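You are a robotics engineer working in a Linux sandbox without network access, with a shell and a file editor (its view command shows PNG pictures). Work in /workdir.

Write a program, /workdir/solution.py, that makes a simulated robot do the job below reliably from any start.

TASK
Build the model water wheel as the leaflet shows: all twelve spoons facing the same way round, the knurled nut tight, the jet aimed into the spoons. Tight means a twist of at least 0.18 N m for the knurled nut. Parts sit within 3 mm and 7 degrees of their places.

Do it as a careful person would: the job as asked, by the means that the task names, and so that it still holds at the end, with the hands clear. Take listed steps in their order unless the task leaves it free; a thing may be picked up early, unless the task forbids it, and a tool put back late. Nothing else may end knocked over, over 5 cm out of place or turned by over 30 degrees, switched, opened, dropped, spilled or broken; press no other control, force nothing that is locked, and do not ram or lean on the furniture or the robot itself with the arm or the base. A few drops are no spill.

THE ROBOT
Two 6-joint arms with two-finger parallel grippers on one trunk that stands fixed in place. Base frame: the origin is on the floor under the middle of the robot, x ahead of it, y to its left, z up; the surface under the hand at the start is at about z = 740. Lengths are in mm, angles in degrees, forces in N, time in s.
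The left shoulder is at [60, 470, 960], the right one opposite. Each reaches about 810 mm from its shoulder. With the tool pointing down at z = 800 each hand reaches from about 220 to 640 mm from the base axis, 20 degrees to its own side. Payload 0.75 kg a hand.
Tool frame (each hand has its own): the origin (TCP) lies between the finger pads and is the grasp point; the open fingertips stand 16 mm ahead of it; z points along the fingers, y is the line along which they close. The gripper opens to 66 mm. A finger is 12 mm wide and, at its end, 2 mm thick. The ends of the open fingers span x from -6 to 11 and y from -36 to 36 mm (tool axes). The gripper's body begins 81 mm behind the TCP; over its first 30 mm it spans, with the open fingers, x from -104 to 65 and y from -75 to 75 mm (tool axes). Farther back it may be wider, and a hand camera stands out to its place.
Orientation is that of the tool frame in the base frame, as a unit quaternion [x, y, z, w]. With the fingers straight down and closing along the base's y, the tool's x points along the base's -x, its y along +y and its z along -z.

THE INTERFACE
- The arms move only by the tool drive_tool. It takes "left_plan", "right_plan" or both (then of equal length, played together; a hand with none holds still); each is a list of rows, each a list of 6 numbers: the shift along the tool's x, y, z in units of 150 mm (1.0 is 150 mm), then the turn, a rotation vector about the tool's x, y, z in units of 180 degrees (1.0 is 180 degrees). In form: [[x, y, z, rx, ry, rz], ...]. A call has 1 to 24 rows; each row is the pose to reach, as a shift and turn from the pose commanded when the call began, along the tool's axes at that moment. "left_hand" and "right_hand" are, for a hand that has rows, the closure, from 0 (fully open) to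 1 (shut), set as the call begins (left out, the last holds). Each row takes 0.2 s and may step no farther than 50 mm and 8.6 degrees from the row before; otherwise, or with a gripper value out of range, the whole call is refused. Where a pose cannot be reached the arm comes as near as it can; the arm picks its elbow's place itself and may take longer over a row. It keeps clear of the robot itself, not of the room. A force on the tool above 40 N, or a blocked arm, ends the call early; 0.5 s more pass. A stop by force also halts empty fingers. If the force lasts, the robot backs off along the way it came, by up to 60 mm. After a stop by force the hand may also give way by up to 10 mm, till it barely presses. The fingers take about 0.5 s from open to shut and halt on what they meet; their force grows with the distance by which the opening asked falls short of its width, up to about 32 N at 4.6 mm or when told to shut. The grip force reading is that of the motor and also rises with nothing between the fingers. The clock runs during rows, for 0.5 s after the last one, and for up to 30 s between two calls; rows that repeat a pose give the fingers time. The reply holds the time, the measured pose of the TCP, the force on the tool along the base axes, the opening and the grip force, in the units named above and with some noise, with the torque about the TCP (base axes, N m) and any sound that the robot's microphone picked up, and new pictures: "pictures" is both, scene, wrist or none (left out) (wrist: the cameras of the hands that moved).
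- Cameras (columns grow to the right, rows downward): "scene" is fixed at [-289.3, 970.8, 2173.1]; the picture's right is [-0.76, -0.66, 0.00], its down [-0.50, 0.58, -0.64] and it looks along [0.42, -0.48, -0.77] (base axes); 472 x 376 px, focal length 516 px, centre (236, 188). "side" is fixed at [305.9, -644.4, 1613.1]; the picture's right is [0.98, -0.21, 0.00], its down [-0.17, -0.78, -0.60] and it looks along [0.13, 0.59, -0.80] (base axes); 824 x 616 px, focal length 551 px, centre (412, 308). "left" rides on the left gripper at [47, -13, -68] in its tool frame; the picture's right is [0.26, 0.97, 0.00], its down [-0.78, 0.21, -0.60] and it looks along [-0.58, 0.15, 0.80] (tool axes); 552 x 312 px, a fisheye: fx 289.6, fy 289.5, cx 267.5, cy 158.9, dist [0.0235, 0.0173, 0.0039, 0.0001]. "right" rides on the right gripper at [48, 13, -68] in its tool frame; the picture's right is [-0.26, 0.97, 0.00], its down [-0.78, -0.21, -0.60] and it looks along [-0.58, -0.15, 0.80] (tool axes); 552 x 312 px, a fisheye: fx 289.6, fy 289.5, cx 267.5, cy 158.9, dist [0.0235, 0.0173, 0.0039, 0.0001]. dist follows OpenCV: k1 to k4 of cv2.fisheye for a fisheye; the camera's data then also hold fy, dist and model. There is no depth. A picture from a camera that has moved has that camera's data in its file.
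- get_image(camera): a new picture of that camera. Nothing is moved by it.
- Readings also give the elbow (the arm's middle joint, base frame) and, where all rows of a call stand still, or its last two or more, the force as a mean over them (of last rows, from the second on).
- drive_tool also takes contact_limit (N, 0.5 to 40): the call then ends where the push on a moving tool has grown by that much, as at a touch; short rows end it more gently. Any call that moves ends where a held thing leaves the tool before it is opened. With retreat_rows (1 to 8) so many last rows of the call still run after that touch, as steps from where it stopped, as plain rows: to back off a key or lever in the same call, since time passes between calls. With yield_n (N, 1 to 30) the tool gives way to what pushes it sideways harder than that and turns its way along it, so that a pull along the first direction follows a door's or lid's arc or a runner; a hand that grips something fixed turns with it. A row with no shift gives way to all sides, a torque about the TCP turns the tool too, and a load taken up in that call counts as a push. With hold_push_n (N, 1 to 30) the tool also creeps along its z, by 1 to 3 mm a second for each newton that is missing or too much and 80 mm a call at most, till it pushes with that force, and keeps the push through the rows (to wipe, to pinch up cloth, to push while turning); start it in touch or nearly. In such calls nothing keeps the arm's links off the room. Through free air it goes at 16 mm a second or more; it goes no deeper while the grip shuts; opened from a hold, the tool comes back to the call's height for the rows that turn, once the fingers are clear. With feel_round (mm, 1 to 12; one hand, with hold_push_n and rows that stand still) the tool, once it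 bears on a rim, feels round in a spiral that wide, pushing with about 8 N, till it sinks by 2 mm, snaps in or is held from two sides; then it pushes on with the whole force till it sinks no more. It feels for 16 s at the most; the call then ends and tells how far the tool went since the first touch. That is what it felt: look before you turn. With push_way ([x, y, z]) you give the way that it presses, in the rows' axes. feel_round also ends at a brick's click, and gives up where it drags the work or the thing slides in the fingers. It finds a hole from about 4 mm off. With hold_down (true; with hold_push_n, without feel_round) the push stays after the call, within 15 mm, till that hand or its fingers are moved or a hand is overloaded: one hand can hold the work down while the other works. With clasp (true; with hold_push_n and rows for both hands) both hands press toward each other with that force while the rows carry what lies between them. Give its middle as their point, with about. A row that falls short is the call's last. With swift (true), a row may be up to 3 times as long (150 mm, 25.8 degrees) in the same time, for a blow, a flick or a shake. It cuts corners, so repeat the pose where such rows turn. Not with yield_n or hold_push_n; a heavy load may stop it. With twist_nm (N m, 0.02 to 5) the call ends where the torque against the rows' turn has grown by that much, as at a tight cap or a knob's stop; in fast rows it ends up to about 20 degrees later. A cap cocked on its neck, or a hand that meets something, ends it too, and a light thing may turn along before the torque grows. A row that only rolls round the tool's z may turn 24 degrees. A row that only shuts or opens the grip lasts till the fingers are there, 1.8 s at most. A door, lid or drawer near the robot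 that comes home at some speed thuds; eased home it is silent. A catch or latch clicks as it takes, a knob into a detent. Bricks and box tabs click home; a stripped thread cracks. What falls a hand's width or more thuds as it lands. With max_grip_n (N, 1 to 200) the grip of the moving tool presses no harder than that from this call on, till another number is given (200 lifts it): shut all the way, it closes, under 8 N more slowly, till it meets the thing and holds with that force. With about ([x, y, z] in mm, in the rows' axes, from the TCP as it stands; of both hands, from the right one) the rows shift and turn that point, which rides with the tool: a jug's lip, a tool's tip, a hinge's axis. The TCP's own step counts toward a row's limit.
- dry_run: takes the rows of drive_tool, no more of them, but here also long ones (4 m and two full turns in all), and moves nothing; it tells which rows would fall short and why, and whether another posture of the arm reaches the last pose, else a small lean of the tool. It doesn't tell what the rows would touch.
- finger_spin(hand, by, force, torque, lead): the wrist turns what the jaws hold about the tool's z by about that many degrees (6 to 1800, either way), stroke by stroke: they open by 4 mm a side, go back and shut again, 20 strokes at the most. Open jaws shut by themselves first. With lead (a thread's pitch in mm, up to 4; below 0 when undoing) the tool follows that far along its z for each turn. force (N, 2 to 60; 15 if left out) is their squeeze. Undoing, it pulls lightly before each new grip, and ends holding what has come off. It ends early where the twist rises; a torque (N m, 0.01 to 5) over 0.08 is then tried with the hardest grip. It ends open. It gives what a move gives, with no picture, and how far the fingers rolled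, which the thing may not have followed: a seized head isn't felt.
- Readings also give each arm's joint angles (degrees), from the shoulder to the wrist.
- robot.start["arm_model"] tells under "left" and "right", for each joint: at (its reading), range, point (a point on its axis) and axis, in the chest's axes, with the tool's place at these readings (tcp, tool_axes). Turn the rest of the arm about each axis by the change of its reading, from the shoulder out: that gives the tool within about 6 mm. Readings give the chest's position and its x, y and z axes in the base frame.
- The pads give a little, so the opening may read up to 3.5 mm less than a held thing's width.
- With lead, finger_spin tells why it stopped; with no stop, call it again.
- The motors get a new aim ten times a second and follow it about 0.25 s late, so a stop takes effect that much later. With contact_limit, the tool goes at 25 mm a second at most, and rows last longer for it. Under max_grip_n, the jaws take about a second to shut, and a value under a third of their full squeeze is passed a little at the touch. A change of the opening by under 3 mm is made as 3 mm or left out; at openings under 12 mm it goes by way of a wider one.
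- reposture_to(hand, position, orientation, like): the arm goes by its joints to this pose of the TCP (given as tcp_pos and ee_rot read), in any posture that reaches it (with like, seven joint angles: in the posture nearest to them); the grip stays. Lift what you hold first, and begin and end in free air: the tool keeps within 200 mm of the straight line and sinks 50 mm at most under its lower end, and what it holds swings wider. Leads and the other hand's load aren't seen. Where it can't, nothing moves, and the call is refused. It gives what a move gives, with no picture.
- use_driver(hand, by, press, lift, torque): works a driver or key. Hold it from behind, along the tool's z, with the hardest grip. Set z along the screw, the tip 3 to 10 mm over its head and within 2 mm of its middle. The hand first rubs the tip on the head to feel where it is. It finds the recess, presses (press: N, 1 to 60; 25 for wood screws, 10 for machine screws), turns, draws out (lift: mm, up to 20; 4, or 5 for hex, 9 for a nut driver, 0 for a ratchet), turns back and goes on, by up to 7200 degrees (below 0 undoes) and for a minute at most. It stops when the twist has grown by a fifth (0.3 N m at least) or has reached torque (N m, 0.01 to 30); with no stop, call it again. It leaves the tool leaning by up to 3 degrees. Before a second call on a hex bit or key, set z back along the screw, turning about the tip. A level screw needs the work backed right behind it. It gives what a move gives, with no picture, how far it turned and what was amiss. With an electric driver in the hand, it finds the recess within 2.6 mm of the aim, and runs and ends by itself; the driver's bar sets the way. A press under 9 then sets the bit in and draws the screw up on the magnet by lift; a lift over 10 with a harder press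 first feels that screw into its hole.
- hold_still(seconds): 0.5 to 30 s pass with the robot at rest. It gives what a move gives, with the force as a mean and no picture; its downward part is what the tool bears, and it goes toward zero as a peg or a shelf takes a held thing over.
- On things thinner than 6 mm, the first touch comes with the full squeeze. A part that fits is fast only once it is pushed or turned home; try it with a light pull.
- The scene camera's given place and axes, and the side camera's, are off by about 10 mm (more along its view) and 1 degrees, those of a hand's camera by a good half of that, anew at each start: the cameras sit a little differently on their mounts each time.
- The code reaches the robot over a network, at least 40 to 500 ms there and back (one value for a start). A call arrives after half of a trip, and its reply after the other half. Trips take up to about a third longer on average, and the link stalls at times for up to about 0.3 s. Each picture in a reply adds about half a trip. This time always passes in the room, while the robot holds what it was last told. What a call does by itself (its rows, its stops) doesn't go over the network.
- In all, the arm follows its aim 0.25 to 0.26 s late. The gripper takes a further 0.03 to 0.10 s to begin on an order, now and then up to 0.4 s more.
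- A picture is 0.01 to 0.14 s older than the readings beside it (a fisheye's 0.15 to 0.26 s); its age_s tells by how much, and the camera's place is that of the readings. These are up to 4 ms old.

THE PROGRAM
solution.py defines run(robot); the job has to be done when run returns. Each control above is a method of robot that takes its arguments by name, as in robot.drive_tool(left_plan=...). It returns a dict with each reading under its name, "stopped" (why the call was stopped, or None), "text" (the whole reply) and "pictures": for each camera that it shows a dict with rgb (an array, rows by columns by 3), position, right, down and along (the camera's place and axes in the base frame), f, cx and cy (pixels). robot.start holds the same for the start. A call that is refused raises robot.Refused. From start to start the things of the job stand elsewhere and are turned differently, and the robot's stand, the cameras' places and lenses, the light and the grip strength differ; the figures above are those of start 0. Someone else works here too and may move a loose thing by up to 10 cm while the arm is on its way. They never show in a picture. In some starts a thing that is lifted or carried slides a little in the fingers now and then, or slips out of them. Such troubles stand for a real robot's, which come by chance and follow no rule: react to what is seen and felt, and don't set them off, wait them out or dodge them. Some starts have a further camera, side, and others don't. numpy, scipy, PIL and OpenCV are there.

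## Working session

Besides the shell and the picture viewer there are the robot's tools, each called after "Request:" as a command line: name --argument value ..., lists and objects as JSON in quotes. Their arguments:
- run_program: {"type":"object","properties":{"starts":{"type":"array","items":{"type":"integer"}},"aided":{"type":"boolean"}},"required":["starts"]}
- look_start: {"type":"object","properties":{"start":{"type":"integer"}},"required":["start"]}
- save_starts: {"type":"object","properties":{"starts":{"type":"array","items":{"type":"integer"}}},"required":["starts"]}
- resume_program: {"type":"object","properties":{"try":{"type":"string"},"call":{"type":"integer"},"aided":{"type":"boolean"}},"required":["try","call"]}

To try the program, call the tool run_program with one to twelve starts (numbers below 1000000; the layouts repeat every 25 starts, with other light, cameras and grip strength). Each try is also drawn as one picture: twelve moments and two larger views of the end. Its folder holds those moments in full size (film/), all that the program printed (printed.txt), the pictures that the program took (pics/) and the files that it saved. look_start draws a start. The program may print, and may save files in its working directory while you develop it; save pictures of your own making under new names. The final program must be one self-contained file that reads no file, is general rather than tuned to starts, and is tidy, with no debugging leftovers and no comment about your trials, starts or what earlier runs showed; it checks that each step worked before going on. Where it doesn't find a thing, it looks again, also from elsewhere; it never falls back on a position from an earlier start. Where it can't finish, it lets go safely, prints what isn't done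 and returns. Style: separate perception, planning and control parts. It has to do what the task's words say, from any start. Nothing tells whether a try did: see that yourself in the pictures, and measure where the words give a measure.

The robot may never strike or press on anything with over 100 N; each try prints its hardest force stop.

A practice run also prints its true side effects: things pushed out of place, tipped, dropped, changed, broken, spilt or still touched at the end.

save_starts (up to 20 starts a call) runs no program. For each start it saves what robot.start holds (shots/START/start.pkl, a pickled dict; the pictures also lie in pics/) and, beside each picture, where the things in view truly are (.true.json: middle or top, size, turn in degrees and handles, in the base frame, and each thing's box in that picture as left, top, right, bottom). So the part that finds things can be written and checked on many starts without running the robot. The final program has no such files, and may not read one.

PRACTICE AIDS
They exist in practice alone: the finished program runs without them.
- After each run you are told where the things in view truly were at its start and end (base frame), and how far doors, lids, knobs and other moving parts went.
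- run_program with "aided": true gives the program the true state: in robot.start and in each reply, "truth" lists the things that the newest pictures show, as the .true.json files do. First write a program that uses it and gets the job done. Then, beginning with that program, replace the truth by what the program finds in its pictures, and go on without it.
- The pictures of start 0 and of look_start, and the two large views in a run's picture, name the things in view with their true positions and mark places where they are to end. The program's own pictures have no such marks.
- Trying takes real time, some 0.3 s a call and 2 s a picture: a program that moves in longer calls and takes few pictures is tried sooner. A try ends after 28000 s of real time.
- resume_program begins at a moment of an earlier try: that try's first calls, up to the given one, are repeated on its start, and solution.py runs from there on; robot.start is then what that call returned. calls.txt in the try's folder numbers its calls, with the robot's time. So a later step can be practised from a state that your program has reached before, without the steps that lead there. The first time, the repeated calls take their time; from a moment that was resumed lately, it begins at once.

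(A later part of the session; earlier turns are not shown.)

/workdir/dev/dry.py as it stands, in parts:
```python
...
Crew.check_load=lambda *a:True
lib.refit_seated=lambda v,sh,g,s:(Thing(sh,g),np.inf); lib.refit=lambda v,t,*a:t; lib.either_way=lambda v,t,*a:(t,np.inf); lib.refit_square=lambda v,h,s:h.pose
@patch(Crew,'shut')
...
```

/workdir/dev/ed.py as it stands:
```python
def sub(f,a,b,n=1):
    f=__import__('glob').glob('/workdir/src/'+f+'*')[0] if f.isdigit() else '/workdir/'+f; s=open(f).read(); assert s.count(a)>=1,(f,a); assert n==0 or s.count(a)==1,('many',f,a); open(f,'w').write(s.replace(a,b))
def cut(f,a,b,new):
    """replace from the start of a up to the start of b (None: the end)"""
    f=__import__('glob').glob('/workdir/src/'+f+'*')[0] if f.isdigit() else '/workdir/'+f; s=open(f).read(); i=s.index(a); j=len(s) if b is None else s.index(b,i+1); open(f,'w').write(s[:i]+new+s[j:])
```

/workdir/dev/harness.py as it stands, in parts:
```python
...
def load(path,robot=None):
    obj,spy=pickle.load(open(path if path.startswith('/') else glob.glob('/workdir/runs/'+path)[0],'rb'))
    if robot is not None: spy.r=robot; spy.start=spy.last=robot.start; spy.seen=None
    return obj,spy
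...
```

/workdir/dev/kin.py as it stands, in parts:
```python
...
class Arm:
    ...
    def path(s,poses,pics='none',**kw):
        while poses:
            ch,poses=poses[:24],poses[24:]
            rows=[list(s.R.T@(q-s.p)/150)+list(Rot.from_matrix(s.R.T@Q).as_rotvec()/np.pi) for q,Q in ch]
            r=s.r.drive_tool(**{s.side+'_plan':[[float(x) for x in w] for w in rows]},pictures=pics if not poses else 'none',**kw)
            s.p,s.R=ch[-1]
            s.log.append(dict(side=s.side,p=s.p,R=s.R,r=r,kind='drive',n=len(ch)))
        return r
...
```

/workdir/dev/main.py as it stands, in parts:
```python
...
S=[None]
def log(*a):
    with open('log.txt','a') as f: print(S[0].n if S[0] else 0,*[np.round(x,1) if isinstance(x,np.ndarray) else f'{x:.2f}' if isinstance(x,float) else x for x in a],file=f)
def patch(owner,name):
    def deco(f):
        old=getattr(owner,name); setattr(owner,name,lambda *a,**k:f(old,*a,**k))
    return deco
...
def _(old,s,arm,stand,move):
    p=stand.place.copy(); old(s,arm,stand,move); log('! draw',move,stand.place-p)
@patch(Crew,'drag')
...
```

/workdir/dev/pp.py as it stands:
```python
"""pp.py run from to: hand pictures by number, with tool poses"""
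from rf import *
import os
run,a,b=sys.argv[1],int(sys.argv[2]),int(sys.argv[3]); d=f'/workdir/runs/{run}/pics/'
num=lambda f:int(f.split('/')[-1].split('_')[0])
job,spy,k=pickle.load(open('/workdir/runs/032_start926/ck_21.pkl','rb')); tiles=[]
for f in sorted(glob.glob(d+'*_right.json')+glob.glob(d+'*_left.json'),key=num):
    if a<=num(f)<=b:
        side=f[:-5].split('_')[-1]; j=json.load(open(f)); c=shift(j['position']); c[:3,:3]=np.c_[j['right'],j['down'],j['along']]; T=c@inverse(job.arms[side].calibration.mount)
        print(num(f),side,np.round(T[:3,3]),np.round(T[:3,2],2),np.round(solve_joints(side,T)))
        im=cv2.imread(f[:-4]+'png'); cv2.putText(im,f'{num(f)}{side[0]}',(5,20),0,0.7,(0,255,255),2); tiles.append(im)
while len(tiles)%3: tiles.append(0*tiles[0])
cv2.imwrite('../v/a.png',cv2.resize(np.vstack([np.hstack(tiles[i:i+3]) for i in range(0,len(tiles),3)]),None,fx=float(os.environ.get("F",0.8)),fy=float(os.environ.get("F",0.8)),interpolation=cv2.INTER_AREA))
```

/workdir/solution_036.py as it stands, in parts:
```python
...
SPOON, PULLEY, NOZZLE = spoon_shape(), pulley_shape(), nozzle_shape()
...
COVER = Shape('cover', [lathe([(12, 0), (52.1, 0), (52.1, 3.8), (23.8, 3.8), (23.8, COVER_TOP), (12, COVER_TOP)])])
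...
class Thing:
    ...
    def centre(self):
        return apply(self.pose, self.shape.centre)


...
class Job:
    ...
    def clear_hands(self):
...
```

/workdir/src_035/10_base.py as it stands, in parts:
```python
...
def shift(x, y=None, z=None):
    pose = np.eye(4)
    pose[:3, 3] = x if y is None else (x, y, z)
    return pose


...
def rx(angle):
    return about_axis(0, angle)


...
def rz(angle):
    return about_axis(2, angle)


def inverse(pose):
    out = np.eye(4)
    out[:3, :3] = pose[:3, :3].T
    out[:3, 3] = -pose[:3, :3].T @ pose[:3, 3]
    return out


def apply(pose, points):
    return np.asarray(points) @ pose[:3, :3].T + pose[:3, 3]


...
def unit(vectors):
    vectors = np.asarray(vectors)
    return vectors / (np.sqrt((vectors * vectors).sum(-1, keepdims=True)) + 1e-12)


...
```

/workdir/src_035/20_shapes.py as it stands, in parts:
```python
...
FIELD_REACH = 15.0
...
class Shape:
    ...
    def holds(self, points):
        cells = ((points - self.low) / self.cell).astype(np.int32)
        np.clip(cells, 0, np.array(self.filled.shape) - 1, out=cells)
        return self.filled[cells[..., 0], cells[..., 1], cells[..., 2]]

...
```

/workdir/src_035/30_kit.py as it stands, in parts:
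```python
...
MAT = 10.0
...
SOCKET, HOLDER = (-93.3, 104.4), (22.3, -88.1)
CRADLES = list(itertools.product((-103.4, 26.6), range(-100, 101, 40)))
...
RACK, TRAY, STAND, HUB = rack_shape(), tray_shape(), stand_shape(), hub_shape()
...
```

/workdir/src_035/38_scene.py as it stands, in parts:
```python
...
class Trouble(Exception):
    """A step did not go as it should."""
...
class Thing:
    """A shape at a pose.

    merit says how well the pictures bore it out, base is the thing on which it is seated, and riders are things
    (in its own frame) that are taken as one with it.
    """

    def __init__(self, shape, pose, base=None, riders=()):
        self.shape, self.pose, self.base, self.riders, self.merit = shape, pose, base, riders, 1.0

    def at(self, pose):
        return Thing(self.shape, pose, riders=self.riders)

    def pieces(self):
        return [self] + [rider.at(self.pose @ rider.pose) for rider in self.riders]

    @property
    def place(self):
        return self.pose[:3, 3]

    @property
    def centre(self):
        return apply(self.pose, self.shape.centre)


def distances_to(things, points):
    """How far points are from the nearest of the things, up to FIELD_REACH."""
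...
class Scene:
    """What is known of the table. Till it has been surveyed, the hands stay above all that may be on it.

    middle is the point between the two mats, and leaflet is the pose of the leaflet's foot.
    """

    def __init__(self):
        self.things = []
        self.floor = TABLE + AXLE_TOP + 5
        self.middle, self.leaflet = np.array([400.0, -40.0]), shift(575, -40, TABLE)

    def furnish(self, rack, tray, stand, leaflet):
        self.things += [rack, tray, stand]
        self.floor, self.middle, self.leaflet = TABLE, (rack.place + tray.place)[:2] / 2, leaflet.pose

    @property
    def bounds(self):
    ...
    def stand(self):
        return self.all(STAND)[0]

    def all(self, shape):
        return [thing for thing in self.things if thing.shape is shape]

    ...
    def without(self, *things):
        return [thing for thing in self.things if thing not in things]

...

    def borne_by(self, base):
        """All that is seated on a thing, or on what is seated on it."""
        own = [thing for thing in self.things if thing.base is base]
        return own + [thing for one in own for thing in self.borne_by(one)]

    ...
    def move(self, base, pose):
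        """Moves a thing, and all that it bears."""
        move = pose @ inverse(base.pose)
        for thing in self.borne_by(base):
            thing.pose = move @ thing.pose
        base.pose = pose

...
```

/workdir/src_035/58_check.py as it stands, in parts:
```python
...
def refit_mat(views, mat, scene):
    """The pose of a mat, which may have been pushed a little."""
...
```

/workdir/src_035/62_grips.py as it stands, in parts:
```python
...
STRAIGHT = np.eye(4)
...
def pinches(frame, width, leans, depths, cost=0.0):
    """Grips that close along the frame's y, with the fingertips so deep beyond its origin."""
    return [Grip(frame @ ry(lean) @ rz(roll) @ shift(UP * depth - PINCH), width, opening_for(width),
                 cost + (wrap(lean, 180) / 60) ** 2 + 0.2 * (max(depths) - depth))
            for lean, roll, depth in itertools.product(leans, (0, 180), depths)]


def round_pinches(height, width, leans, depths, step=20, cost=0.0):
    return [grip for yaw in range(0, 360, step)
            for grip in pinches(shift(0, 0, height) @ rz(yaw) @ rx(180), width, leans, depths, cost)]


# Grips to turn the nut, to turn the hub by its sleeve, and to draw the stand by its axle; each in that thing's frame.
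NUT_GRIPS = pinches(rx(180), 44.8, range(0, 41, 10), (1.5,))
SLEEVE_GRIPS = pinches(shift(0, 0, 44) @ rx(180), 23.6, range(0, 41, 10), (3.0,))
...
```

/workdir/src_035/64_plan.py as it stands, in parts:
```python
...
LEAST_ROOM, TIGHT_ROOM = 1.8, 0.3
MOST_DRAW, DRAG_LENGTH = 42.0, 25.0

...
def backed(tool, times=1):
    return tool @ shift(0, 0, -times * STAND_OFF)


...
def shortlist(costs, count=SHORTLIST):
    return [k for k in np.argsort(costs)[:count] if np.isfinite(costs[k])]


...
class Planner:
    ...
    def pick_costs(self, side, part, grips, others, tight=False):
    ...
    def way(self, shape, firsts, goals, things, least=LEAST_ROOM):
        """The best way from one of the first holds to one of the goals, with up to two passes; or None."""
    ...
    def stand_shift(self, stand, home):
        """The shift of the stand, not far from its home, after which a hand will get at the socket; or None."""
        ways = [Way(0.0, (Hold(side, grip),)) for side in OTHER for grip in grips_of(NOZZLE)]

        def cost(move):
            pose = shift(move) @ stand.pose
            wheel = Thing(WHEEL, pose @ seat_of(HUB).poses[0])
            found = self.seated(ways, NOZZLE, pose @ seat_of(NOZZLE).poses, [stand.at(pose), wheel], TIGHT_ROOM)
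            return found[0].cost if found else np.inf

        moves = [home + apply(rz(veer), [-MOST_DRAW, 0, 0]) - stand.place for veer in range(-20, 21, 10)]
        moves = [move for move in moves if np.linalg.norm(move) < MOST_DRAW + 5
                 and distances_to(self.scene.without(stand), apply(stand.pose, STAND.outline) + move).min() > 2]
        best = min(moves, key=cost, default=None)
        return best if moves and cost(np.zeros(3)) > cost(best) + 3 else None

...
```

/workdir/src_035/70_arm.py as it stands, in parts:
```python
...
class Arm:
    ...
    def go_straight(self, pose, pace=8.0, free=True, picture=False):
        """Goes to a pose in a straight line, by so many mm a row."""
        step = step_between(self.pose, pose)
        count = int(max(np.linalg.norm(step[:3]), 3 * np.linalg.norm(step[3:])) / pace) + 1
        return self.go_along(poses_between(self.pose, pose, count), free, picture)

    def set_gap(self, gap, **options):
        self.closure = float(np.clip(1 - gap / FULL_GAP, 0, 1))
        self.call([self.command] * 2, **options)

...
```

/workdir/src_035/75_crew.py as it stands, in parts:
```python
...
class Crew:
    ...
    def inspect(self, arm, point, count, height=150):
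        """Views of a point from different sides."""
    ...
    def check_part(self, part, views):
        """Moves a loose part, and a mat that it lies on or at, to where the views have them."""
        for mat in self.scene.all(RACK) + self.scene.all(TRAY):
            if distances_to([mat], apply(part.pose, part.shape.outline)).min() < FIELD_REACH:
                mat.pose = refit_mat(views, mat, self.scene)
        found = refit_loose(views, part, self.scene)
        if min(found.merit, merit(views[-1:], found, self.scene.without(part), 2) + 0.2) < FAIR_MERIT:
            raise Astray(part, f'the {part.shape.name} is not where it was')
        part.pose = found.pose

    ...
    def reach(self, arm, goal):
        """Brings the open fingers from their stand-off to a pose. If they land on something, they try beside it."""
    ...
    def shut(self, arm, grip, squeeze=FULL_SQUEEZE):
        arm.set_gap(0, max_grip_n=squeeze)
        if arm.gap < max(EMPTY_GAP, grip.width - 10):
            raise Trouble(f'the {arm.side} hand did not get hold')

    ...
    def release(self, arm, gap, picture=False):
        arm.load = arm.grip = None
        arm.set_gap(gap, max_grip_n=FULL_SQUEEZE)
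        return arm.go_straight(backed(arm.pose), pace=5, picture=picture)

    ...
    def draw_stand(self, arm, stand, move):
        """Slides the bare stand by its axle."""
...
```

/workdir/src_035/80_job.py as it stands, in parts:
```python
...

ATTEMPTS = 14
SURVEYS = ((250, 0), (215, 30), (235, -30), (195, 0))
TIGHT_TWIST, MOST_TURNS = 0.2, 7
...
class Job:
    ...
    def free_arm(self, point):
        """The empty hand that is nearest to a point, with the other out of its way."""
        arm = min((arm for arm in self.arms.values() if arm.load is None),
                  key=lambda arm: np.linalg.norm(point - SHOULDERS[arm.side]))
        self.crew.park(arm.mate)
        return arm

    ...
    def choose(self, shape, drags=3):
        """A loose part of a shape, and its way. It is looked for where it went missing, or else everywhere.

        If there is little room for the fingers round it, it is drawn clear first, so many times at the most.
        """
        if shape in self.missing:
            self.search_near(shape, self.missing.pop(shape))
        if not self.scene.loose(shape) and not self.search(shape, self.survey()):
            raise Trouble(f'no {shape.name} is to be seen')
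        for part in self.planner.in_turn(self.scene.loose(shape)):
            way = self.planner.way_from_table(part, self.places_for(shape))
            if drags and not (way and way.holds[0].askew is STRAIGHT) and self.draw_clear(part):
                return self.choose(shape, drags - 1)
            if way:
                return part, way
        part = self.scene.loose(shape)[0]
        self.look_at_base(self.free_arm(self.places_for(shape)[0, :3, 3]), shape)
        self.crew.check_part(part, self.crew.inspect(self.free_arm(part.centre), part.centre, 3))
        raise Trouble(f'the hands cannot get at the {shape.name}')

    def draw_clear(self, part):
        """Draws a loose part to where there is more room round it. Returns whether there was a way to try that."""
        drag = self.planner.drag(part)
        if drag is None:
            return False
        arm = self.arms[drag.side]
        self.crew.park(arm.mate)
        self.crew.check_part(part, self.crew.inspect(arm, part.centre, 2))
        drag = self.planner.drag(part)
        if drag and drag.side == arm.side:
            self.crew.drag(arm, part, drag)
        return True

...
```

```bash
cd /workdir/dev; export OMP_NUM_THREADS=1 OPENBLAS_NUM_THREADS=1; F=0.7 python3 pp.py 036_start130 572 628 | head -30; grep -n "def load_scene" -A14 *.py | head -30
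```

```text
572 left [288. 254. 810.] [-0.28  0.03 -0.96] [-38.  20. 118. -10.  57. -27.]
573 left [302. 267. 828.] [-0.28  0.02 -0.96] [-35.  17. 117.  -9.  60.  95.]
574 left [281. 251. 807.] [-0.21  0.19 -0.96] [-44.  21. 116.  -0.  59.  40.]
575 left [278. 231. 823.] [-0.2   0.19 -0.96] [-47.  20. 113.  -1.  63. -82.]
577 left [273. 277. 793.] [-0.01  0.03 -1.  ] [ -43.   13.  133.    1.   36. -128.]
582 left [275. 277. 792.] [-0.07  0.04 -1.  ] [ -41.   14.  131.   -2.   39. -125.]
586 left [393. 134. 843.] [-0.49 -0.63 -0.6 ] [-26.  41.  87. -53.  76.  31.]
588 right [337.  97. 884.] [ 0.5   0.37 -0.78] [ 70.  41.  69. -32.  41. -47.]
590 right [351. 109. 861.] [ 0.5   0.38 -0.78] [ 69.  46.  64. -31.  40. -48.]
600 right [367. 120. 840.] [ 0.48  0.35 -0.8 ] [ 68.  53.  55. -27.  43. -53.]
603 right [ 425. -112.  833.] [ 0.11  0.22 -0.97] [ 42.  32.  90.   7.  46. 162.]
604 right [ 426. -114.  824.] [ 0.11  0.2  -0.97] [ 43.  33.  90.   6.  45. 163.]
606 right [ 426. -114.  825.] [ 0.11  0.2  -0.97] [ 42.  33.  89.   6.  45. 163.]
607 right [451. -63. 879.] [ 0.33  0.36 -0.87] [ 46.  30.  88.   2.  34. 165.]
608 right [409. -28. 893.] [ 0.46  0.04 -0.89] [ 59.  35.  74. -27.  57. 147.]
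610 right [347.  41. 882.] [ 0.54  0.24 -0.8 ] [ 69.  36.  79. -37.  44. 136.]
611 left [363. 138. 905.] [-0.53 -0.67 -0.52] [ -26.   32.   94.  -57.   81. -113.]
613 left [349. 112. 890.] [-0.55 -0.67 -0.5 ] [ -29.   35.   93.  -60.   79. -112.]
624 left [335.  93. 875.] [-0.59 -0.65 -0.49] [ -32.   38.   91.  -61.   79. -113.]
626 left [335.  93. 877.] [-0.52 -0.7  -0.49] [ -32.   35.   96.  -64.   75. -110.]
628 right [308.  34. 933.] [ 0.55  0.22 -0.81] [ 73.  29.  80. -36.  52. 132.]
ba.py:52:def load_scene(s):
ba.py-53-    V=loadviews(f'/workdir/runs/005_start{s}'); P,W=pickle.load(open(f'/workdir/runs/005_start{s}/fit.pkl','rb'))
ba.py-54-    for v,(p,sc) in zip(V,P): v.pose=p;v.score=sc;v.prior=v.read;v.sd=np.array([15,15,15,5,5,5.])
ba.py-55-    T=[];S={}
ba.py-56-    for k,p in W.items():
ba.py-57-        kind=k.rstrip('0123456789'); 
ba.py-58-        if kind not in S: S[kind]=make(kind)
ba.py-59-        t=Thing(S[kind],p);t.kind=kind;t.name=k;t.prior=p;T.append(t)
ba.py-60-    return V,T
ba.py-61-def save_scene(s,V,W): pickle.dump(([(v.pose,v.score) for v in V],{t.name:t.pose for t in W}),open(f'/workdir/runs/005_start{s}/fit.pkl','wb'))
--
lib.py:41:def load_scene(s):
lib.py-42-    V,C,W,T=load_cal(s); K=[Thing(SH[n],p) for n,p in pickle.load(open(f'/workdir/v/things{s}.pkl','rb'))]
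lib.py-43-    sc=Scene(); sc.furnish(*K[:3],load_leaf(s)); sc.things+=K[3:]; return V,C,sc,Planner(sc,C)
```

View /workdir/v/a.png

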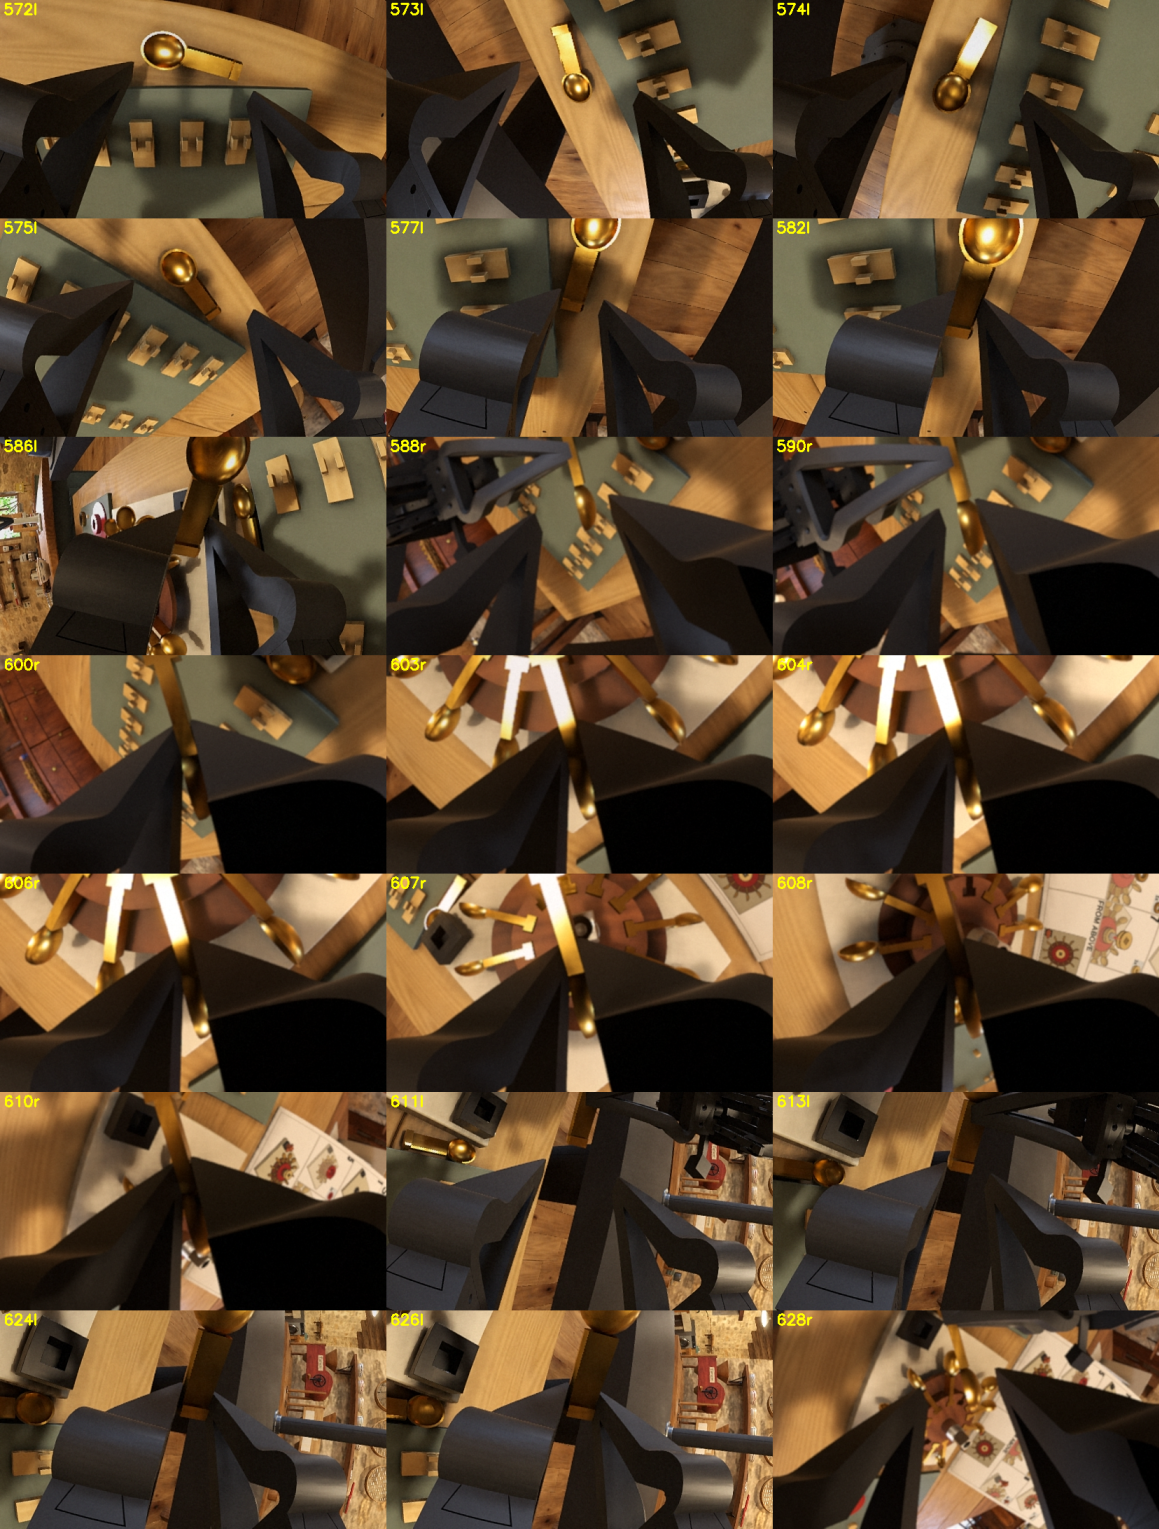

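```bash
cd /workdir; cp -r src src_036; cat dev/ed.py; grep -n "FIELD_REACH =" -B2 -A2 src/*.py; grep -n "stand_home\|AXLE_GRIPS\|draw_stand\|stand_shift" src/*.py dev/main.py dev/dry.py; grep -n "def circle" -A4 src/20_shapes.py; grep -n "class Shape" -A45 src/20_shapes.py
```

```text
def sub(f,a,b,n=1):
    f=__import__('glob').glob('/workdir/src/'+f+'*')[0] if f.isdigit() else '/workdir/'+f; s=open(f).read(); assert s.count(a)>=1,(f,a); assert n==0 or s.count(a)==1,('many',f,a); open(f,'w').write(s.replace(a,b))
def cut(f,a,b,new):
    """replace from the start of a up to the start of b (None: the end)"""
    f=__import__('glob').glob('/workdir/src/'+f+'*')[0] if f.isdigit() else '/workdir/'+f; s=open(f).read(); i=s.index(a); j=len(s) if b is None else s.index(b,i+1); open(f,'w').write(s[:i]+new+s[j:])
src/20_shapes.py-3-# ----------------------------------------------------------------------------------------------------------------
src/20_shapes.py-4-
src/20_shapes.py:5:FIELD_REACH = 15.0
src/20_shapes.py-6-
src/20_shapes.py-7-
src/62_grips.py:39:AXLE_GRIPS = round_pinches(55, 11.8, (15, 30), (3.0,))
src/64_plan.py:319:    def stand_shift(self, stand, home):
src/75_crew.py:289:    def draw_stand(self, arm, stand, move):
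src/75_crew.py:291:        grip = AXLE_GRIPS[self.planner.pick_costs(arm.side, stand, AXLE_GRIPS, self.scene.without(stand)).argmin()]
src/80_job.py:17:        self.missing, self.twists, self.stand_home, self.surveys = {}, [], None, 0
src/80_job.py:80:        self.stand_home = self.scene.stand.place.copy()
src/80_job.py:87:        if self.planner.stand_shift(stand, self.stand_home) is not None:
src/80_job.py:90:            move = self.planner.stand_shift(stand, self.stand_home)
src/80_job.py:92:                self.crew.draw_stand(arm, stand, move)
src/80_job.py:100:        self.stand_home = stand.place.copy()
dev/main.py:105:@patch(Crew,'draw_stand')
dev/dry.py:55:    job.scene.__dict__.update(sc.__dict__); job.stand_home=sc.all(STAND)[0].place.copy(); job.search=lambda *a:False; done=[]; lib.ATTEMPTS=3; lib.print=lambda *a:main.log('!',*a)
119:def circle(radius, count=24):
120-    angles = np.linspace(0, 2 * np.pi, count, endpoint=False)
121-    return radius * np.c_[np.cos(angles), np.sin(angles)]
122-
123-
144:class Shape:
145-    """A rigid thing made of solids: its edges, and the space that it fills."""
146-
147-    def __init__(self, name, solids, cell=1.0, mass=0.0):
148-        self.name, self.solids, self.cell, self.mass = name, solids, cell, mass
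149-        self.points, self.tangents, self.first, self.second = (
150-            np.concatenate([getattr(solid, name) for solid in solids]).astype(np.float32)
151-            for name in ('points', 'tangents', 'first', 'second'))
152-        self.sharp = self.tangents.any(1)
153-        self.low, self.high = self.points.min(0) - 2 * cell, self.points.max(0) + 2 * cell
154-        self.centre = (self.low + self.high) / 2
155-        self.radius = float(np.linalg.norm(self.points - self.centre, axis=1).max())
156-
157-    @cached_property
158-    def filled(self):
159-        grid = np.zeros(np.ceil((self.high - self.low) / self.cell).astype(int), bool)
160-        for solid in self.solids:
161-            first = ((solid.points.min(0) - self.low) / self.cell - 1).astype(int)
162-            last = np.minimum(((solid.points.max(0) - self.low) / self.cell + 2).astype(int), grid.shape)
163-            part = grid[tuple(slice(a, b) for a, b in zip(first, last))]
164-            cells = np.indices(part.shape[1:]).reshape(2, -1).T
165-            for index, layer in enumerate(part):
166-                points = (np.c_[np.full(len(cells), index), cells] + first + 0.5) * self.cell + self.low
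167-                layer |= solid.inside(points).reshape(layer.shape)
168-        return grid
169-
170-    @cached_property
171-    def skin(self):
172-        """Points that cover the surface."""
173-        cells = np.argwhere(self.filled & ~ndimage.binary_erosion(self.filled))
174-        kept = one_per_cell(cells * self.cell, 3)
175-        return np.r_[(cells[kept] + 0.5) * self.cell + self.low, self.points[self.sharp]].astype(np.float32)
176-
177-    @cached_property
178-    def outline(self):
179-        """Fewer points of the surface, a few hundred, with the outermost among them."""
180-        points = self.skin[np.argsort(-np.linalg.norm(self.skin - self.centre, axis=1))]
181-        return points[one_per_cell(points, self.radius / 9)]
182-
183-    @cached_property
184-    def corners(self):
185-        """The outermost points in some directions."""
186-        ways = np.array(list(itertools.product((-1, 0, 1), repeat=3))) + 0.01
187-        return self.points[np.unique((self.points @ ways.T).argmax(0))]
188-
189-    @cached_property
```

```bash
cd /workdir/dev; export OMP_NUM_THREADS=1 OPENBLAS_NUM_THREADS=1; python3 - <<'E'
from ed import *
sub('38','''    middle is the point between the two mats, and leaflet is the pose of the leaflet's foot.
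    """

    def __init__(self):
        self.things = []
''','''    middle is the point between the two mats, and leaflet is the pose of the leaflet's foot. homes has the places at
    which the mats and the stand were found.
    """

    def __init__(self):
        self.things, self.homes = [], {}
''')
sub('38','''        self.things += [rack, tray, stand]
''','''        self.things += [rack, tray, stand]
        self.homes = {thing: thing.place.copy() for thing in (rack, tray, stand)}
''')
sub('38','''    def all(self, shape):''','''    @property
    def mats(self):
        return self.all(RACK) + self.all(TRAY)

    def all(self, shape):''')
sub('38','''    def borne_by(self, base):''','''    def lying_on(self, board):
        """The things whose middles are over a mat or the stand."""
        return [thing for thing in self.without(board)
                if (abs(apply(inverse(board.pose), thing.centre)) < board.shape.high)[:2].all()]

    def borne_by(self, base):''')
sub('62','''# Grips to turn the nut, to turn the hub by its sleeve, and to draw the stand by its axle; each in that thing's frame.
''','''# Grips to turn the nut, and to turn the hub by its sleeve; each in that thing's frame.
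''')
sub('62','''AXLE_GRIPS = round_pinches(55, 11.8, (15, 30), (3.0,))
''','''
# Grips to draw the stand by its axle, the rack by a cradle and the tray by the nozzle's holder.
HANDLES = {STAND: round_pinches(55, 11.8, (15, 30), (3.0,)),
           RACK: [grip for x, y in CRADLES
                  for grip in pinches(shift(x - 3.5, y, MAT + 3) @ rx(180), 18.2, (-15, 0, 15), (0.5,))],
           TRAY: [grip for yaw in (0, 90)
                  for grip in pinches(shift(*HOLDER, MAT + 12) @ rz(yaw) @ rx(180), 40.2, (-15, 0, 15), (3.0,))]}
''')
sub('64','MOST_DRAW, DRAG_LENGTH = 42.0, 25.0','STAND_DRAW, MAT_DRAW, DRAG_LENGTH = 42.0, 30.0, 25.0')
sub('64','MOST_DRAW','STAND_DRAW',0)
sub('64','''    def stand_shift(self, stand, home):
''','''    def handle(self, side, board):
        """The best grip by which a hand can draw a mat or the stand along; or None."""
        grips = HANDLES[board.shape]
        return next((grips[k] for k in shortlist(self.pick_costs(side, board, grips, self.scene.without(board)))), None)

    def mat_shift(self, mat):
        """The shift that takes a mat a little way from its home, and from the stand; or None if it is there."""
        away = unit((mat.place - self.scene.stand.place) * [0, 1, 0])
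        length = MAT_DRAW - (mat.place - self.scene.homes[mat]) @ away
        return length * away if length > MAT_DRAW / 3 else None

    def hemming_mat(self, part):
        """A mat that can be drawn away, and between which and the stand a part lies; or None."""
        def is_near(thing):
            return distances_to([thing], apply(part.pose, part.shape.outline)).min() < FIELD_REACH

        return next((mat for mat in self.scene.mats
                     if is_near(mat) and is_near(self.scene.stand) and self.mat_shift(mat) is not None), None)

    def stand_shift(self, stand):
''')
sub('64','''        moves = [home + apply(rz(veer)''','''        home = self.scene.homes[stand]
        moves = [home + apply(rz(veer)''')
sub('75','''        for mat in self.scene.all(RACK) + self.scene.all(TRAY):''','''        for mat in self.scene.mats:''')
cut('75','    def draw_stand(self',None,'''    def draw(self, arm, board, move):
        """Slides a mat or the bare stand, with what lies on it."""
        grip = self.planner.handle(arm.side, board)
        if grip is None:
            raise Trouble(f'the {arm.side} hand cannot get at the {board.shape.name}')
        self.planner.tried.append(board.pose @ grip.pose)
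        arm.set_gap(grip.gap)
        self.move(arm, backed(board.pose @ grip.pose))
        self.reach(arm, board.pose @ grip.pose)
        self.shut(arm, grip)
        start = aim = arm.pose
        for _ in range(4):
            rest = (move - (arm.pose - start)[:3, 3]) * [1, 1, 0]
            if np.linalg.norm(rest) > 3:
                aim = shift(0.9 * rest) @ aim
                arm.go_straight(aim, pace=2, free=False)
        arm.go_straight(arm.pose, free=False)
        for thing in [board, *self.scene.lying_on(board)]:
            thing.pose = shift((arm.pose - start)[:3, 3] * [1, 1, 0]) @ thing.pose
        self.release(arm, grip.gap)
''')
sub('80','ATTEMPTS = 14\n','ATTEMPTS, MAT_ATTEMPTS = 14, 3\n')
sub('80','self.missing, self.twists, self.stand_home, self.surveys = {}, [], None, 0','self.missing, self.twists, self.surveys, self.mat_draws = {}, [], 0, 0')
sub('80','''        self.stand_home = self.scene.stand.place.copy()
''','')
sub('80','stand_shift(stand, self.stand_home)','stand_shift(stand)',0)
sub('80','self.crew.draw_stand(arm, stand, move)','self.crew.draw(arm, stand, move)')
sub('80','self.stand_home = stand.place.copy()','self.scene.homes[stand] = stand.place.copy()')
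sub('80','''        If there is little room for the fingers round it, it is drawn clear first, so many times at the most.
''','''        If there is little room for the fingers round it, more is made first, so many times at the most.
''')
sub('80','''            if drags and not (way and way.holds[0].askew is STRAIGHT) and self.draw_clear(part):
''','''            cramped = not (way and way.holds[0].askew is STRAIGHT)
            if drags and cramped and (self.draw_mat_from(part) or self.draw_clear(part)):
''')
sub('80','''    def draw_clear(self, part):''','''    def draw_mat_from(self, part):
        """Draws off a mat that hems a loose part in against the stand. Returns whether there was a way to try that."""
        mat = self.planner.hemming_mat(part)
        if mat is None or self.mat_draws == MAT_ATTEMPTS:
            return False
        self.mat_draws += 1
        arm = self.free_arm(mat.place)
        self.crew.check_part(part, self.crew.inspect(arm, part.centre, 2))
        if self.planner.hemming_mat(part) is mat:
            self.crew.draw(arm, mat, self.planner.mat_shift(mat))
            views = self.crew.inspect(arm, part.centre, 2)
            mat.pose = refit_mat(views, mat, self.scene)
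            self.crew.check_part(part, views)
        return True

    def draw_clear(self, part):''')
sub('dev/main.py','''@patch(Crew,'draw_stand')''','''@patch(Crew,'draw')''')
sub('dev/main.py',"log('! draw',move,","log('! draw',stand.shape.name,move,")
sub('dev/dry.py',' job.stand_home=sc.all(STAND)[0].place.copy();','')
sub('dev/dry.py','lib.refit_square=','lib.refit_mat=lambda v,m,s:m.pose; lib.refit_square=')
E
awk 'length>120' ../src/*.py; (timeout 560 python3 dry.py 5 0 3 1 16 7 > /tmp/d1.txt 2>&1 &) ; timeout 560 python3 dry.py 4 2 22 6 8 9 > /tmp/d2.txt 2>&1; sleep 5; cat /tmp/d1.txt /tmp/d2.txt
```

```text
5 36s calls 764 rows 7137 pics 214 turns 4 ! drag l [287.5 260.7 749.8] [-12.5 -21.7   0. ] cost 0.9 [-0.  0. -5.] [-12.5 -21.6  -5. ] -> [0. 0. 0.]; ! draw rack [-0. 30.  0.] [-0. 27.  0.]; ! drag l [391.5 113.  750.9] [-25.   0.   0.] cost 0.3 [-0.  0. -5.] [-25.   0.  -5.] -> [0. 0. 0.]
0 48s calls 814 rows 7534 pics 222 turns 3 ! draw rack [-0. 30.  0.] [-0. 27.  0.]; ! drag l [471.5 162.1 744.2] [-12.5  21.7   0. ] cost 0.6 [-0.  0. -5.] [-12.5  21.7  -5. ] -> [0. 0. 0.]
3 27s calls 722 rows 6877 pics 200 turns 3 ! drag l [389.7 402.3 744.6] [12.5 21.7  0. ] cost 0.6 [-0. -0. -5.] [12.5 21.6 -5. ] -> [0. 0. 0.]
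1 45s calls 809 rows 7738 pics 218 turns 6 ! drag l [397.5 399.2 749. ] [ 0. 25.  0.] cost 0.4 [-0. -0. -5.] [-0. 25. -5.] -> [0. 0. 0.]
4 38s calls 720 rows 6796 pics 198 turns 3 
2 17s calls 687 rows 6517 pics 194 turns 4 ! drag l [502.4 396.1 750. ] [ 0. 25.  0.] cost 0.2 [-0. -0. -5.] [-0. 25. -5.] -> [0. 0. 0.]
22 29s calls 782 rows 7204 pics 211 turns 2 ! draw stand [-39.5 -14.4   0. ] [-39.1 -14.3   0. ]; ! drag l [632.  355.  745.8] [-12.5  21.7   0. ] cost 2.1 [-0.   0.  -5.1] [-12.5  21.7  -5.1] -> [0. 0. 0.]
6 30s calls 695 rows 6504 pics 197 turns 4 !TILT cover 28
8 25s calls 693 rows 6715 pics 195 turns 5 ! drag l [246.3 207.4 745.6] [-21.7  12.5   0. ] cost 0.5 [-0.  0. -5.] [-21.7  12.5  -5. ] -> [0. 0. 0.]
9 36s calls 689 rows 6379 pics 195 turns 2 ! drag l [514.2 398.4 748.2] [ 0. 25.  0.] cost 0.6 [-0. -0. -5.] [-0. 25. -5.] -> [0. 0. 0.]
```

```bash
cd /workdir; cat > solution.py <<'E'
import sys; sys.path[:0]=['/workdir/dev']
from main import *
import main
@patch(Planner,'in_turn')
def _(old,s,parts):
    near=lambda p:distances_to([s.scene.stand],apply(p.pose,p.shape.outline)).min()<15 or p.shape is SPOON and p.centre[1]<s.scene.homes[s.scene.all(RACK)[0]][1]-125
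    return sorted(old(s,parts),key=lambda p:not near(p))
def run(robot):
    start(robot,None,5)
    job,spy,k=pickle.load(open('ck_5.pkl','rb')); spy.r=robot; main.S[0]=spy
    tray=job.scene.all(TRAY)[0]; arm=job.free_arm(tray.place)
    log('ON TRAY',[t.shape.name for t in job.scene.lying_on(tray)])
    try:
        job.crew.draw(arm,tray,job.planner.mat_shift(tray))
        part=job.scene.all(COVER)[0]; views=job.crew.inspect(arm,part.centre,2); tray.pose=lib.refit_mat(views,tray,job.scene); job.crew.check_part(part,views)
    except Trouble as e: log('TROUBLE',e)
    job.clear_hands()
E
```

```text
(no output)
```

Request:
run_program --starts '[125,130,100,105]' --aided false

```text
start 125: the program ran to its end; ended at 634 s after 202 calls; force stops 0; side effects: none; picture: runs/037_start125/film.png
truly, at the start (base frame, mm): wheel stand middle [515.0, 10.0, 793.0], turned -90.0 degrees; brass spoon middle [385.0, 480.0, 746.0], turned 57.0 degrees; brass spoon middle [360.0, 387.0, 753.0], turned -176.0 degrees; brass spoon middle [640.0, 447.0, 753.0], turned -52.0 degrees; brass spoon middle [473.0, 161.0, 745.0], turned -5.0 degrees; brass spoon middle [314.0, 449.0, 746.0], turned 99.0 degrees; brass spoon middle [471.0, 332.0, 756.0], turned -85.0 degrees; brass spoon middle [581.0, 443.0, 753.0], turned -76.0 degrees; brass spoon middle [552.0, 370.0, 764.0], turned 0.0 degrees; brass spoon middle [552.0, 330.0, 764.0], turned 0.0 degrees; brass spoon middle [499.0, 422.0, 755.0], turned -91.0 degrees; brass spoon middle [552.0, 250.0, 764.0], turned 0.0 degrees; brass spoon middle [324.0, 285.0, 746.0], turned 127.0 degrees; thrust washer middle [407.0, -337.0, 754.0], turned -170.0 degrees; wooden hub middle [565.0, -225.0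, 784.0], turned -90.0 degrees; cover plate middle [412.0, -207.0, 758.0], turned -90.0 degrees
truly, at the end (base frame, mm): wheel stand middle [515.0, 10.0, 793.0], turned -90.0 degrees; brass spoon middle [388.0, 500.0, 746.0], turned 37.0 degrees; brass spoon middle [367.0, 419.0, 753.0], turned -178.0 degrees; brass spoon middle [645.0, 466.0, 753.0], turned -35.0 degrees; brass spoon middle [482.0, -55.0, 796.0], turned -118.0 degrees; brass spoon middle [314.0, 449.0, 746.0], turned 99.0 degrees; brass spoon middle [476.0, 360.0, 756.0], turned -86.0 degrees; brass spoon middle [586.0, 466.0, 753.0], turned -64.0 degrees; brass spoon middle [558.0, 396.0, 764.0], turned -2.0 degrees; brass spoon middle [556.0, 356.0, 764.0], turned -2.0 degrees; brass spoon middle [506.0, 450.0, 755.0], turned -93.0 degrees; brass spoon middle [554.0, 276.0, 764.0], turned -2.0 degrees; brass spoon middle [324.0, 285.0, 746.0], turned 127.0 degrees; thrust washer middle [515.0, 10.0, 778.0], turned 66.0 degrees; wooden hub middle [515.0, 10.0, 816.0], turned -88.0 degrees; cover plate middle [412.0, -237.0, 758.0], turned -91.0 degrees

start 130: the program ran to its end; ended at 523 s after 177 calls; force stops 0; side effects: none; picture: runs/037_start130/film.png
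truly, at the start (base frame, mm): wheel stand middle [465.0, -40.0, 793.0], turned -90.0 degrees; brass spoon middle [292.0, 379.0, 753.0], turned -98.0 degrees; brass spoon middle [353.0, 305.0, 764.0], turned 9.0 degrees; brass spoon middle [359.0, 266.0, 764.0], turned 9.0 degrees; brass spoon middle [282.0, 261.0, 750.0], turned -73.0 degrees; brass spoon middle [371.0, 187.0, 764.0], turned 9.0 degrees; brass spoon middle [385.0, 115.0, 752.0], turned -150.0 degrees; brass spoon middle [363.0, 388.0, 753.0], turned -49.0 degrees; brass spoon middle [424.0, 175.0, 756.0], turned 90.0 degrees; brass spoon middle [518.0, 203.0, 756.0], turned -67.0 degrees; brass spoon middle [545.0, 405.0, 753.0], turned -59.0 degrees; brass spoon middle [431.0, 398.0, 751.0], turned 39.0 degrees; brass spoon middle [285.0, 111.0, 746.0], turned 112.0 degrees; thrust washer middle [402.0, -491.0, 744.0], turned -174.0 degrees; wooden hub middle [520.0, -295.0, 784.0], turned -90.0 degrees; cover plate middle [367.0, -278.0, 758.0], turned -90.0 degrees
truly, at the end (base frame, mm): wheel stand middle [465.0, -40.0, 793.0], turned -90.0 degrees; brass spoon middle [292.0, 379.0, 753.0], turned -98.0 degrees; brass spoon middle [353.0, 305.0, 764.0], turned 9.0 degrees; brass spoon middle [359.0, 266.0, 764.0], turned 9.0 degrees; brass spoon middle [282.0, 261.0, 750.0], turned -73.0 degrees; brass spoon middle [371.0, 187.0, 764.0], turned 9.0 degrees; brass spoon middle [386.0, 115.0, 752.0], turned -150.0 degrees; brass spoon middle [363.0, 388.0, 753.0], turned -49.0 degrees; brass spoon middle [424.0, 175.0, 756.0], turned 90.0 degrees; brass spoon middle [518.0, 203.0, 756.0], turned -67.0 degrees; brass spoon middle [545.0, 405.0, 753.0], turned -59.0 degrees; brass spoon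 middle [431.0, 398.0, 751.0], turned 39.0 degrees; brass spoon middle [469.0, -113.0, 796.0], turned -87.0 degrees; thrust washer middle [465.0, -40.0, 778.0], turned -52.0 degrees; wooden hub middle [465.0, -40.0, 816.0], turned -58.0 degrees; cover plate middle [369.0, -307.0, 758.0], turned -91.0 degrees
fit spoon 1: the hub is not where it was

start 100: the program ran to its end; ended at 555 s after 167 calls; force stops 0; side effects: none; picture: runs/037_start100/film.png
truly, at the start (base frame, mm): wheel stand middle [515.0, 10.0, 793.0], turned -90.0 degrees; brass spoon middle [385.0, 480.0, 746.0], turned 57.0 degrees; brass spoon middle [360.0, 387.0, 753.0], turned -176.0 degrees; brass spoon middle [640.0, 447.0, 753.0], turned -52.0 degrees; brass spoon middle [473.0, 161.0, 745.0], turned -5.0 degrees; brass spoon middle [314.0, 449.0, 746.0], turned 99.0 degrees; brass spoon middle [471.0, 332.0, 756.0], turned -85.0 degrees; brass spoon middle [581.0, 443.0, 753.0], turned -76.0 degrees; brass spoon middle [552.0, 370.0, 764.0], turned 0.0 degrees; brass spoon middle [552.0, 330.0, 764.0], turned 0.0 degrees; brass spoon middle [499.0, 422.0, 755.0], turned -91.0 degrees; brass spoon middle [552.0, 250.0, 764.0], turned 0.0 degrees; brass spoon middle [324.0, 285.0, 746.0], turned 127.0 degrees; thrust washer middle [407.0, -337.0, 754.0], turned -170.0 degrees; wooden hub middle [565.0, -225.0, 784.0], turned -90.0 degrees; cover plate middle [412.0, -207.0, 758.0], turned -90.0 degrees
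truly, at the end (base frame, mm): wheel stand middle [545.0, 6.0, 793.0], turned -91.0 degrees; brass spoon middle [385.0, 480.0, 746.0], turned 57.0 degrees; brass spoon middle [360.0, 387.0, 753.0], turned -176.0 degrees; brass spoon middle [640.0, 447.0, 753.0], turned -52.0 degrees; brass spoon middle [526.0, -64.0, 796.0], turned -106.0 degrees; brass spoon middle [314.0, 449.0, 746.0], turned 99.0 degrees; brass spoon middle [471.0, 332.0, 756.0], turned -85.0 degrees; brass spoon middle [581.0, 443.0, 753.0], turned -76.0 degrees; brass spoon middle [552.0, 370.0, 764.0], turned 0.0 degrees; brass spoon middle [552.0, 330.0, 764.0], turned 0.0 degrees; brass spoon middle [499.0, 422.0, 755.0], turned -91.0 degrees; brass spoon middle [552.0, 250.0, 764.0], turned 0.0 degrees; brass spoon middle [324.0, 285.0, 746.0], turned 127.0 degrees; thrust washer middle [545.0, 7.0, 778.0], turned 108.0 degrees; wooden hub middle [545.0, 7.0, 816.0], turned -46.0 degrees; cover plate middle [411.0, -234.0, 758.0], turned -91.0 degrees
fit the washer: the stand is not where it was

start 105: the program ran to its end; ended at 452 s after 149 calls; force stops 0; side effects: none; picture: runs/037_start105/film.png
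truly, at the start (base frame, mm): wheel stand middle [465.0, -40.0, 793.0], turned -90.0 degrees; brass spoon middle [292.0, 379.0, 753.0], turned -98.0 degrees; brass spoon middle [353.0, 305.0, 764.0], turned 9.0 degrees; brass spoon middle [359.0, 266.0, 764.0], turned 9.0 degrees; brass spoon middle [282.0, 261.0, 750.0], turned -73.0 degrees; brass spoon middle [371.0, 187.0, 764.0], turned 9.0 degrees; brass spoon middle [385.0, 115.0, 752.0], turned -150.0 degrees; brass spoon middle [363.0, 388.0, 753.0], turned -49.0 degrees; brass spoon middle [424.0, 175.0, 756.0], turned 90.0 degrees; brass spoon middle [518.0, 203.0, 756.0], turned -67.0 degrees; brass spoon middle [545.0, 405.0, 753.0], turned -59.0 degrees; brass spoon middle [431.0, 398.0, 751.0], turned 39.0 degrees; brass spoon middle [285.0, 111.0, 746.0], turned 112.0 degrees; thrust washer middle [402.0, -491.0, 744.0], turned -174.0 degrees; wooden hub middle [520.0, -295.0, 784.0], turned -90.0 degrees; cover plate middle [367.0, -278.0, 758.0], turned -90.0 degrees
truly, at the end (base frame, mm): wheel stand middle [465.0, -40.0, 793.0], turned -90.0 degrees; brass spoon middle [292.0, 379.0, 753.0], turned -98.0 degrees; brass spoon middle [353.0, 305.0, 764.0], turned 9.0 degrees; brass spoon middle [359.0, 266.0, 764.0], turned 9.0 degrees; brass spoon middle [282.0, 261.0, 750.0], turned -73.0 degrees; brass spoon middle [371.0, 187.0, 764.0], turned 9.0 degrees; brass spoon middle [385.0, 115.0, 752.0], turned -150.0 degrees; brass spoon middle [363.0, 388.0, 753.0], turned -49.0 degrees; brass spoon middle [424.0, 175.0, 756.0], turned 90.0 degrees; brass spoon middle [518.0, 203.0, 756.0], turned -67.0 degrees; brass spoon middle [545.0, 405.0, 753.0], turned -59.0 degrees; brass spoon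 middle [431.0, 398.0, 751.0], turned 39.0 degrees; brass spoon middle [393.0, -23.0, 796.0], turned 166.0 degrees; thrust washer middle [465.0, -39.0, 778.0], turned -53.0 degrees; wooden hub middle [465.0, -40.0, 816.0], turned -73.0 degrees; cover plate middle [370.0, -303.0, 758.0], turned -91.0 degrees
```

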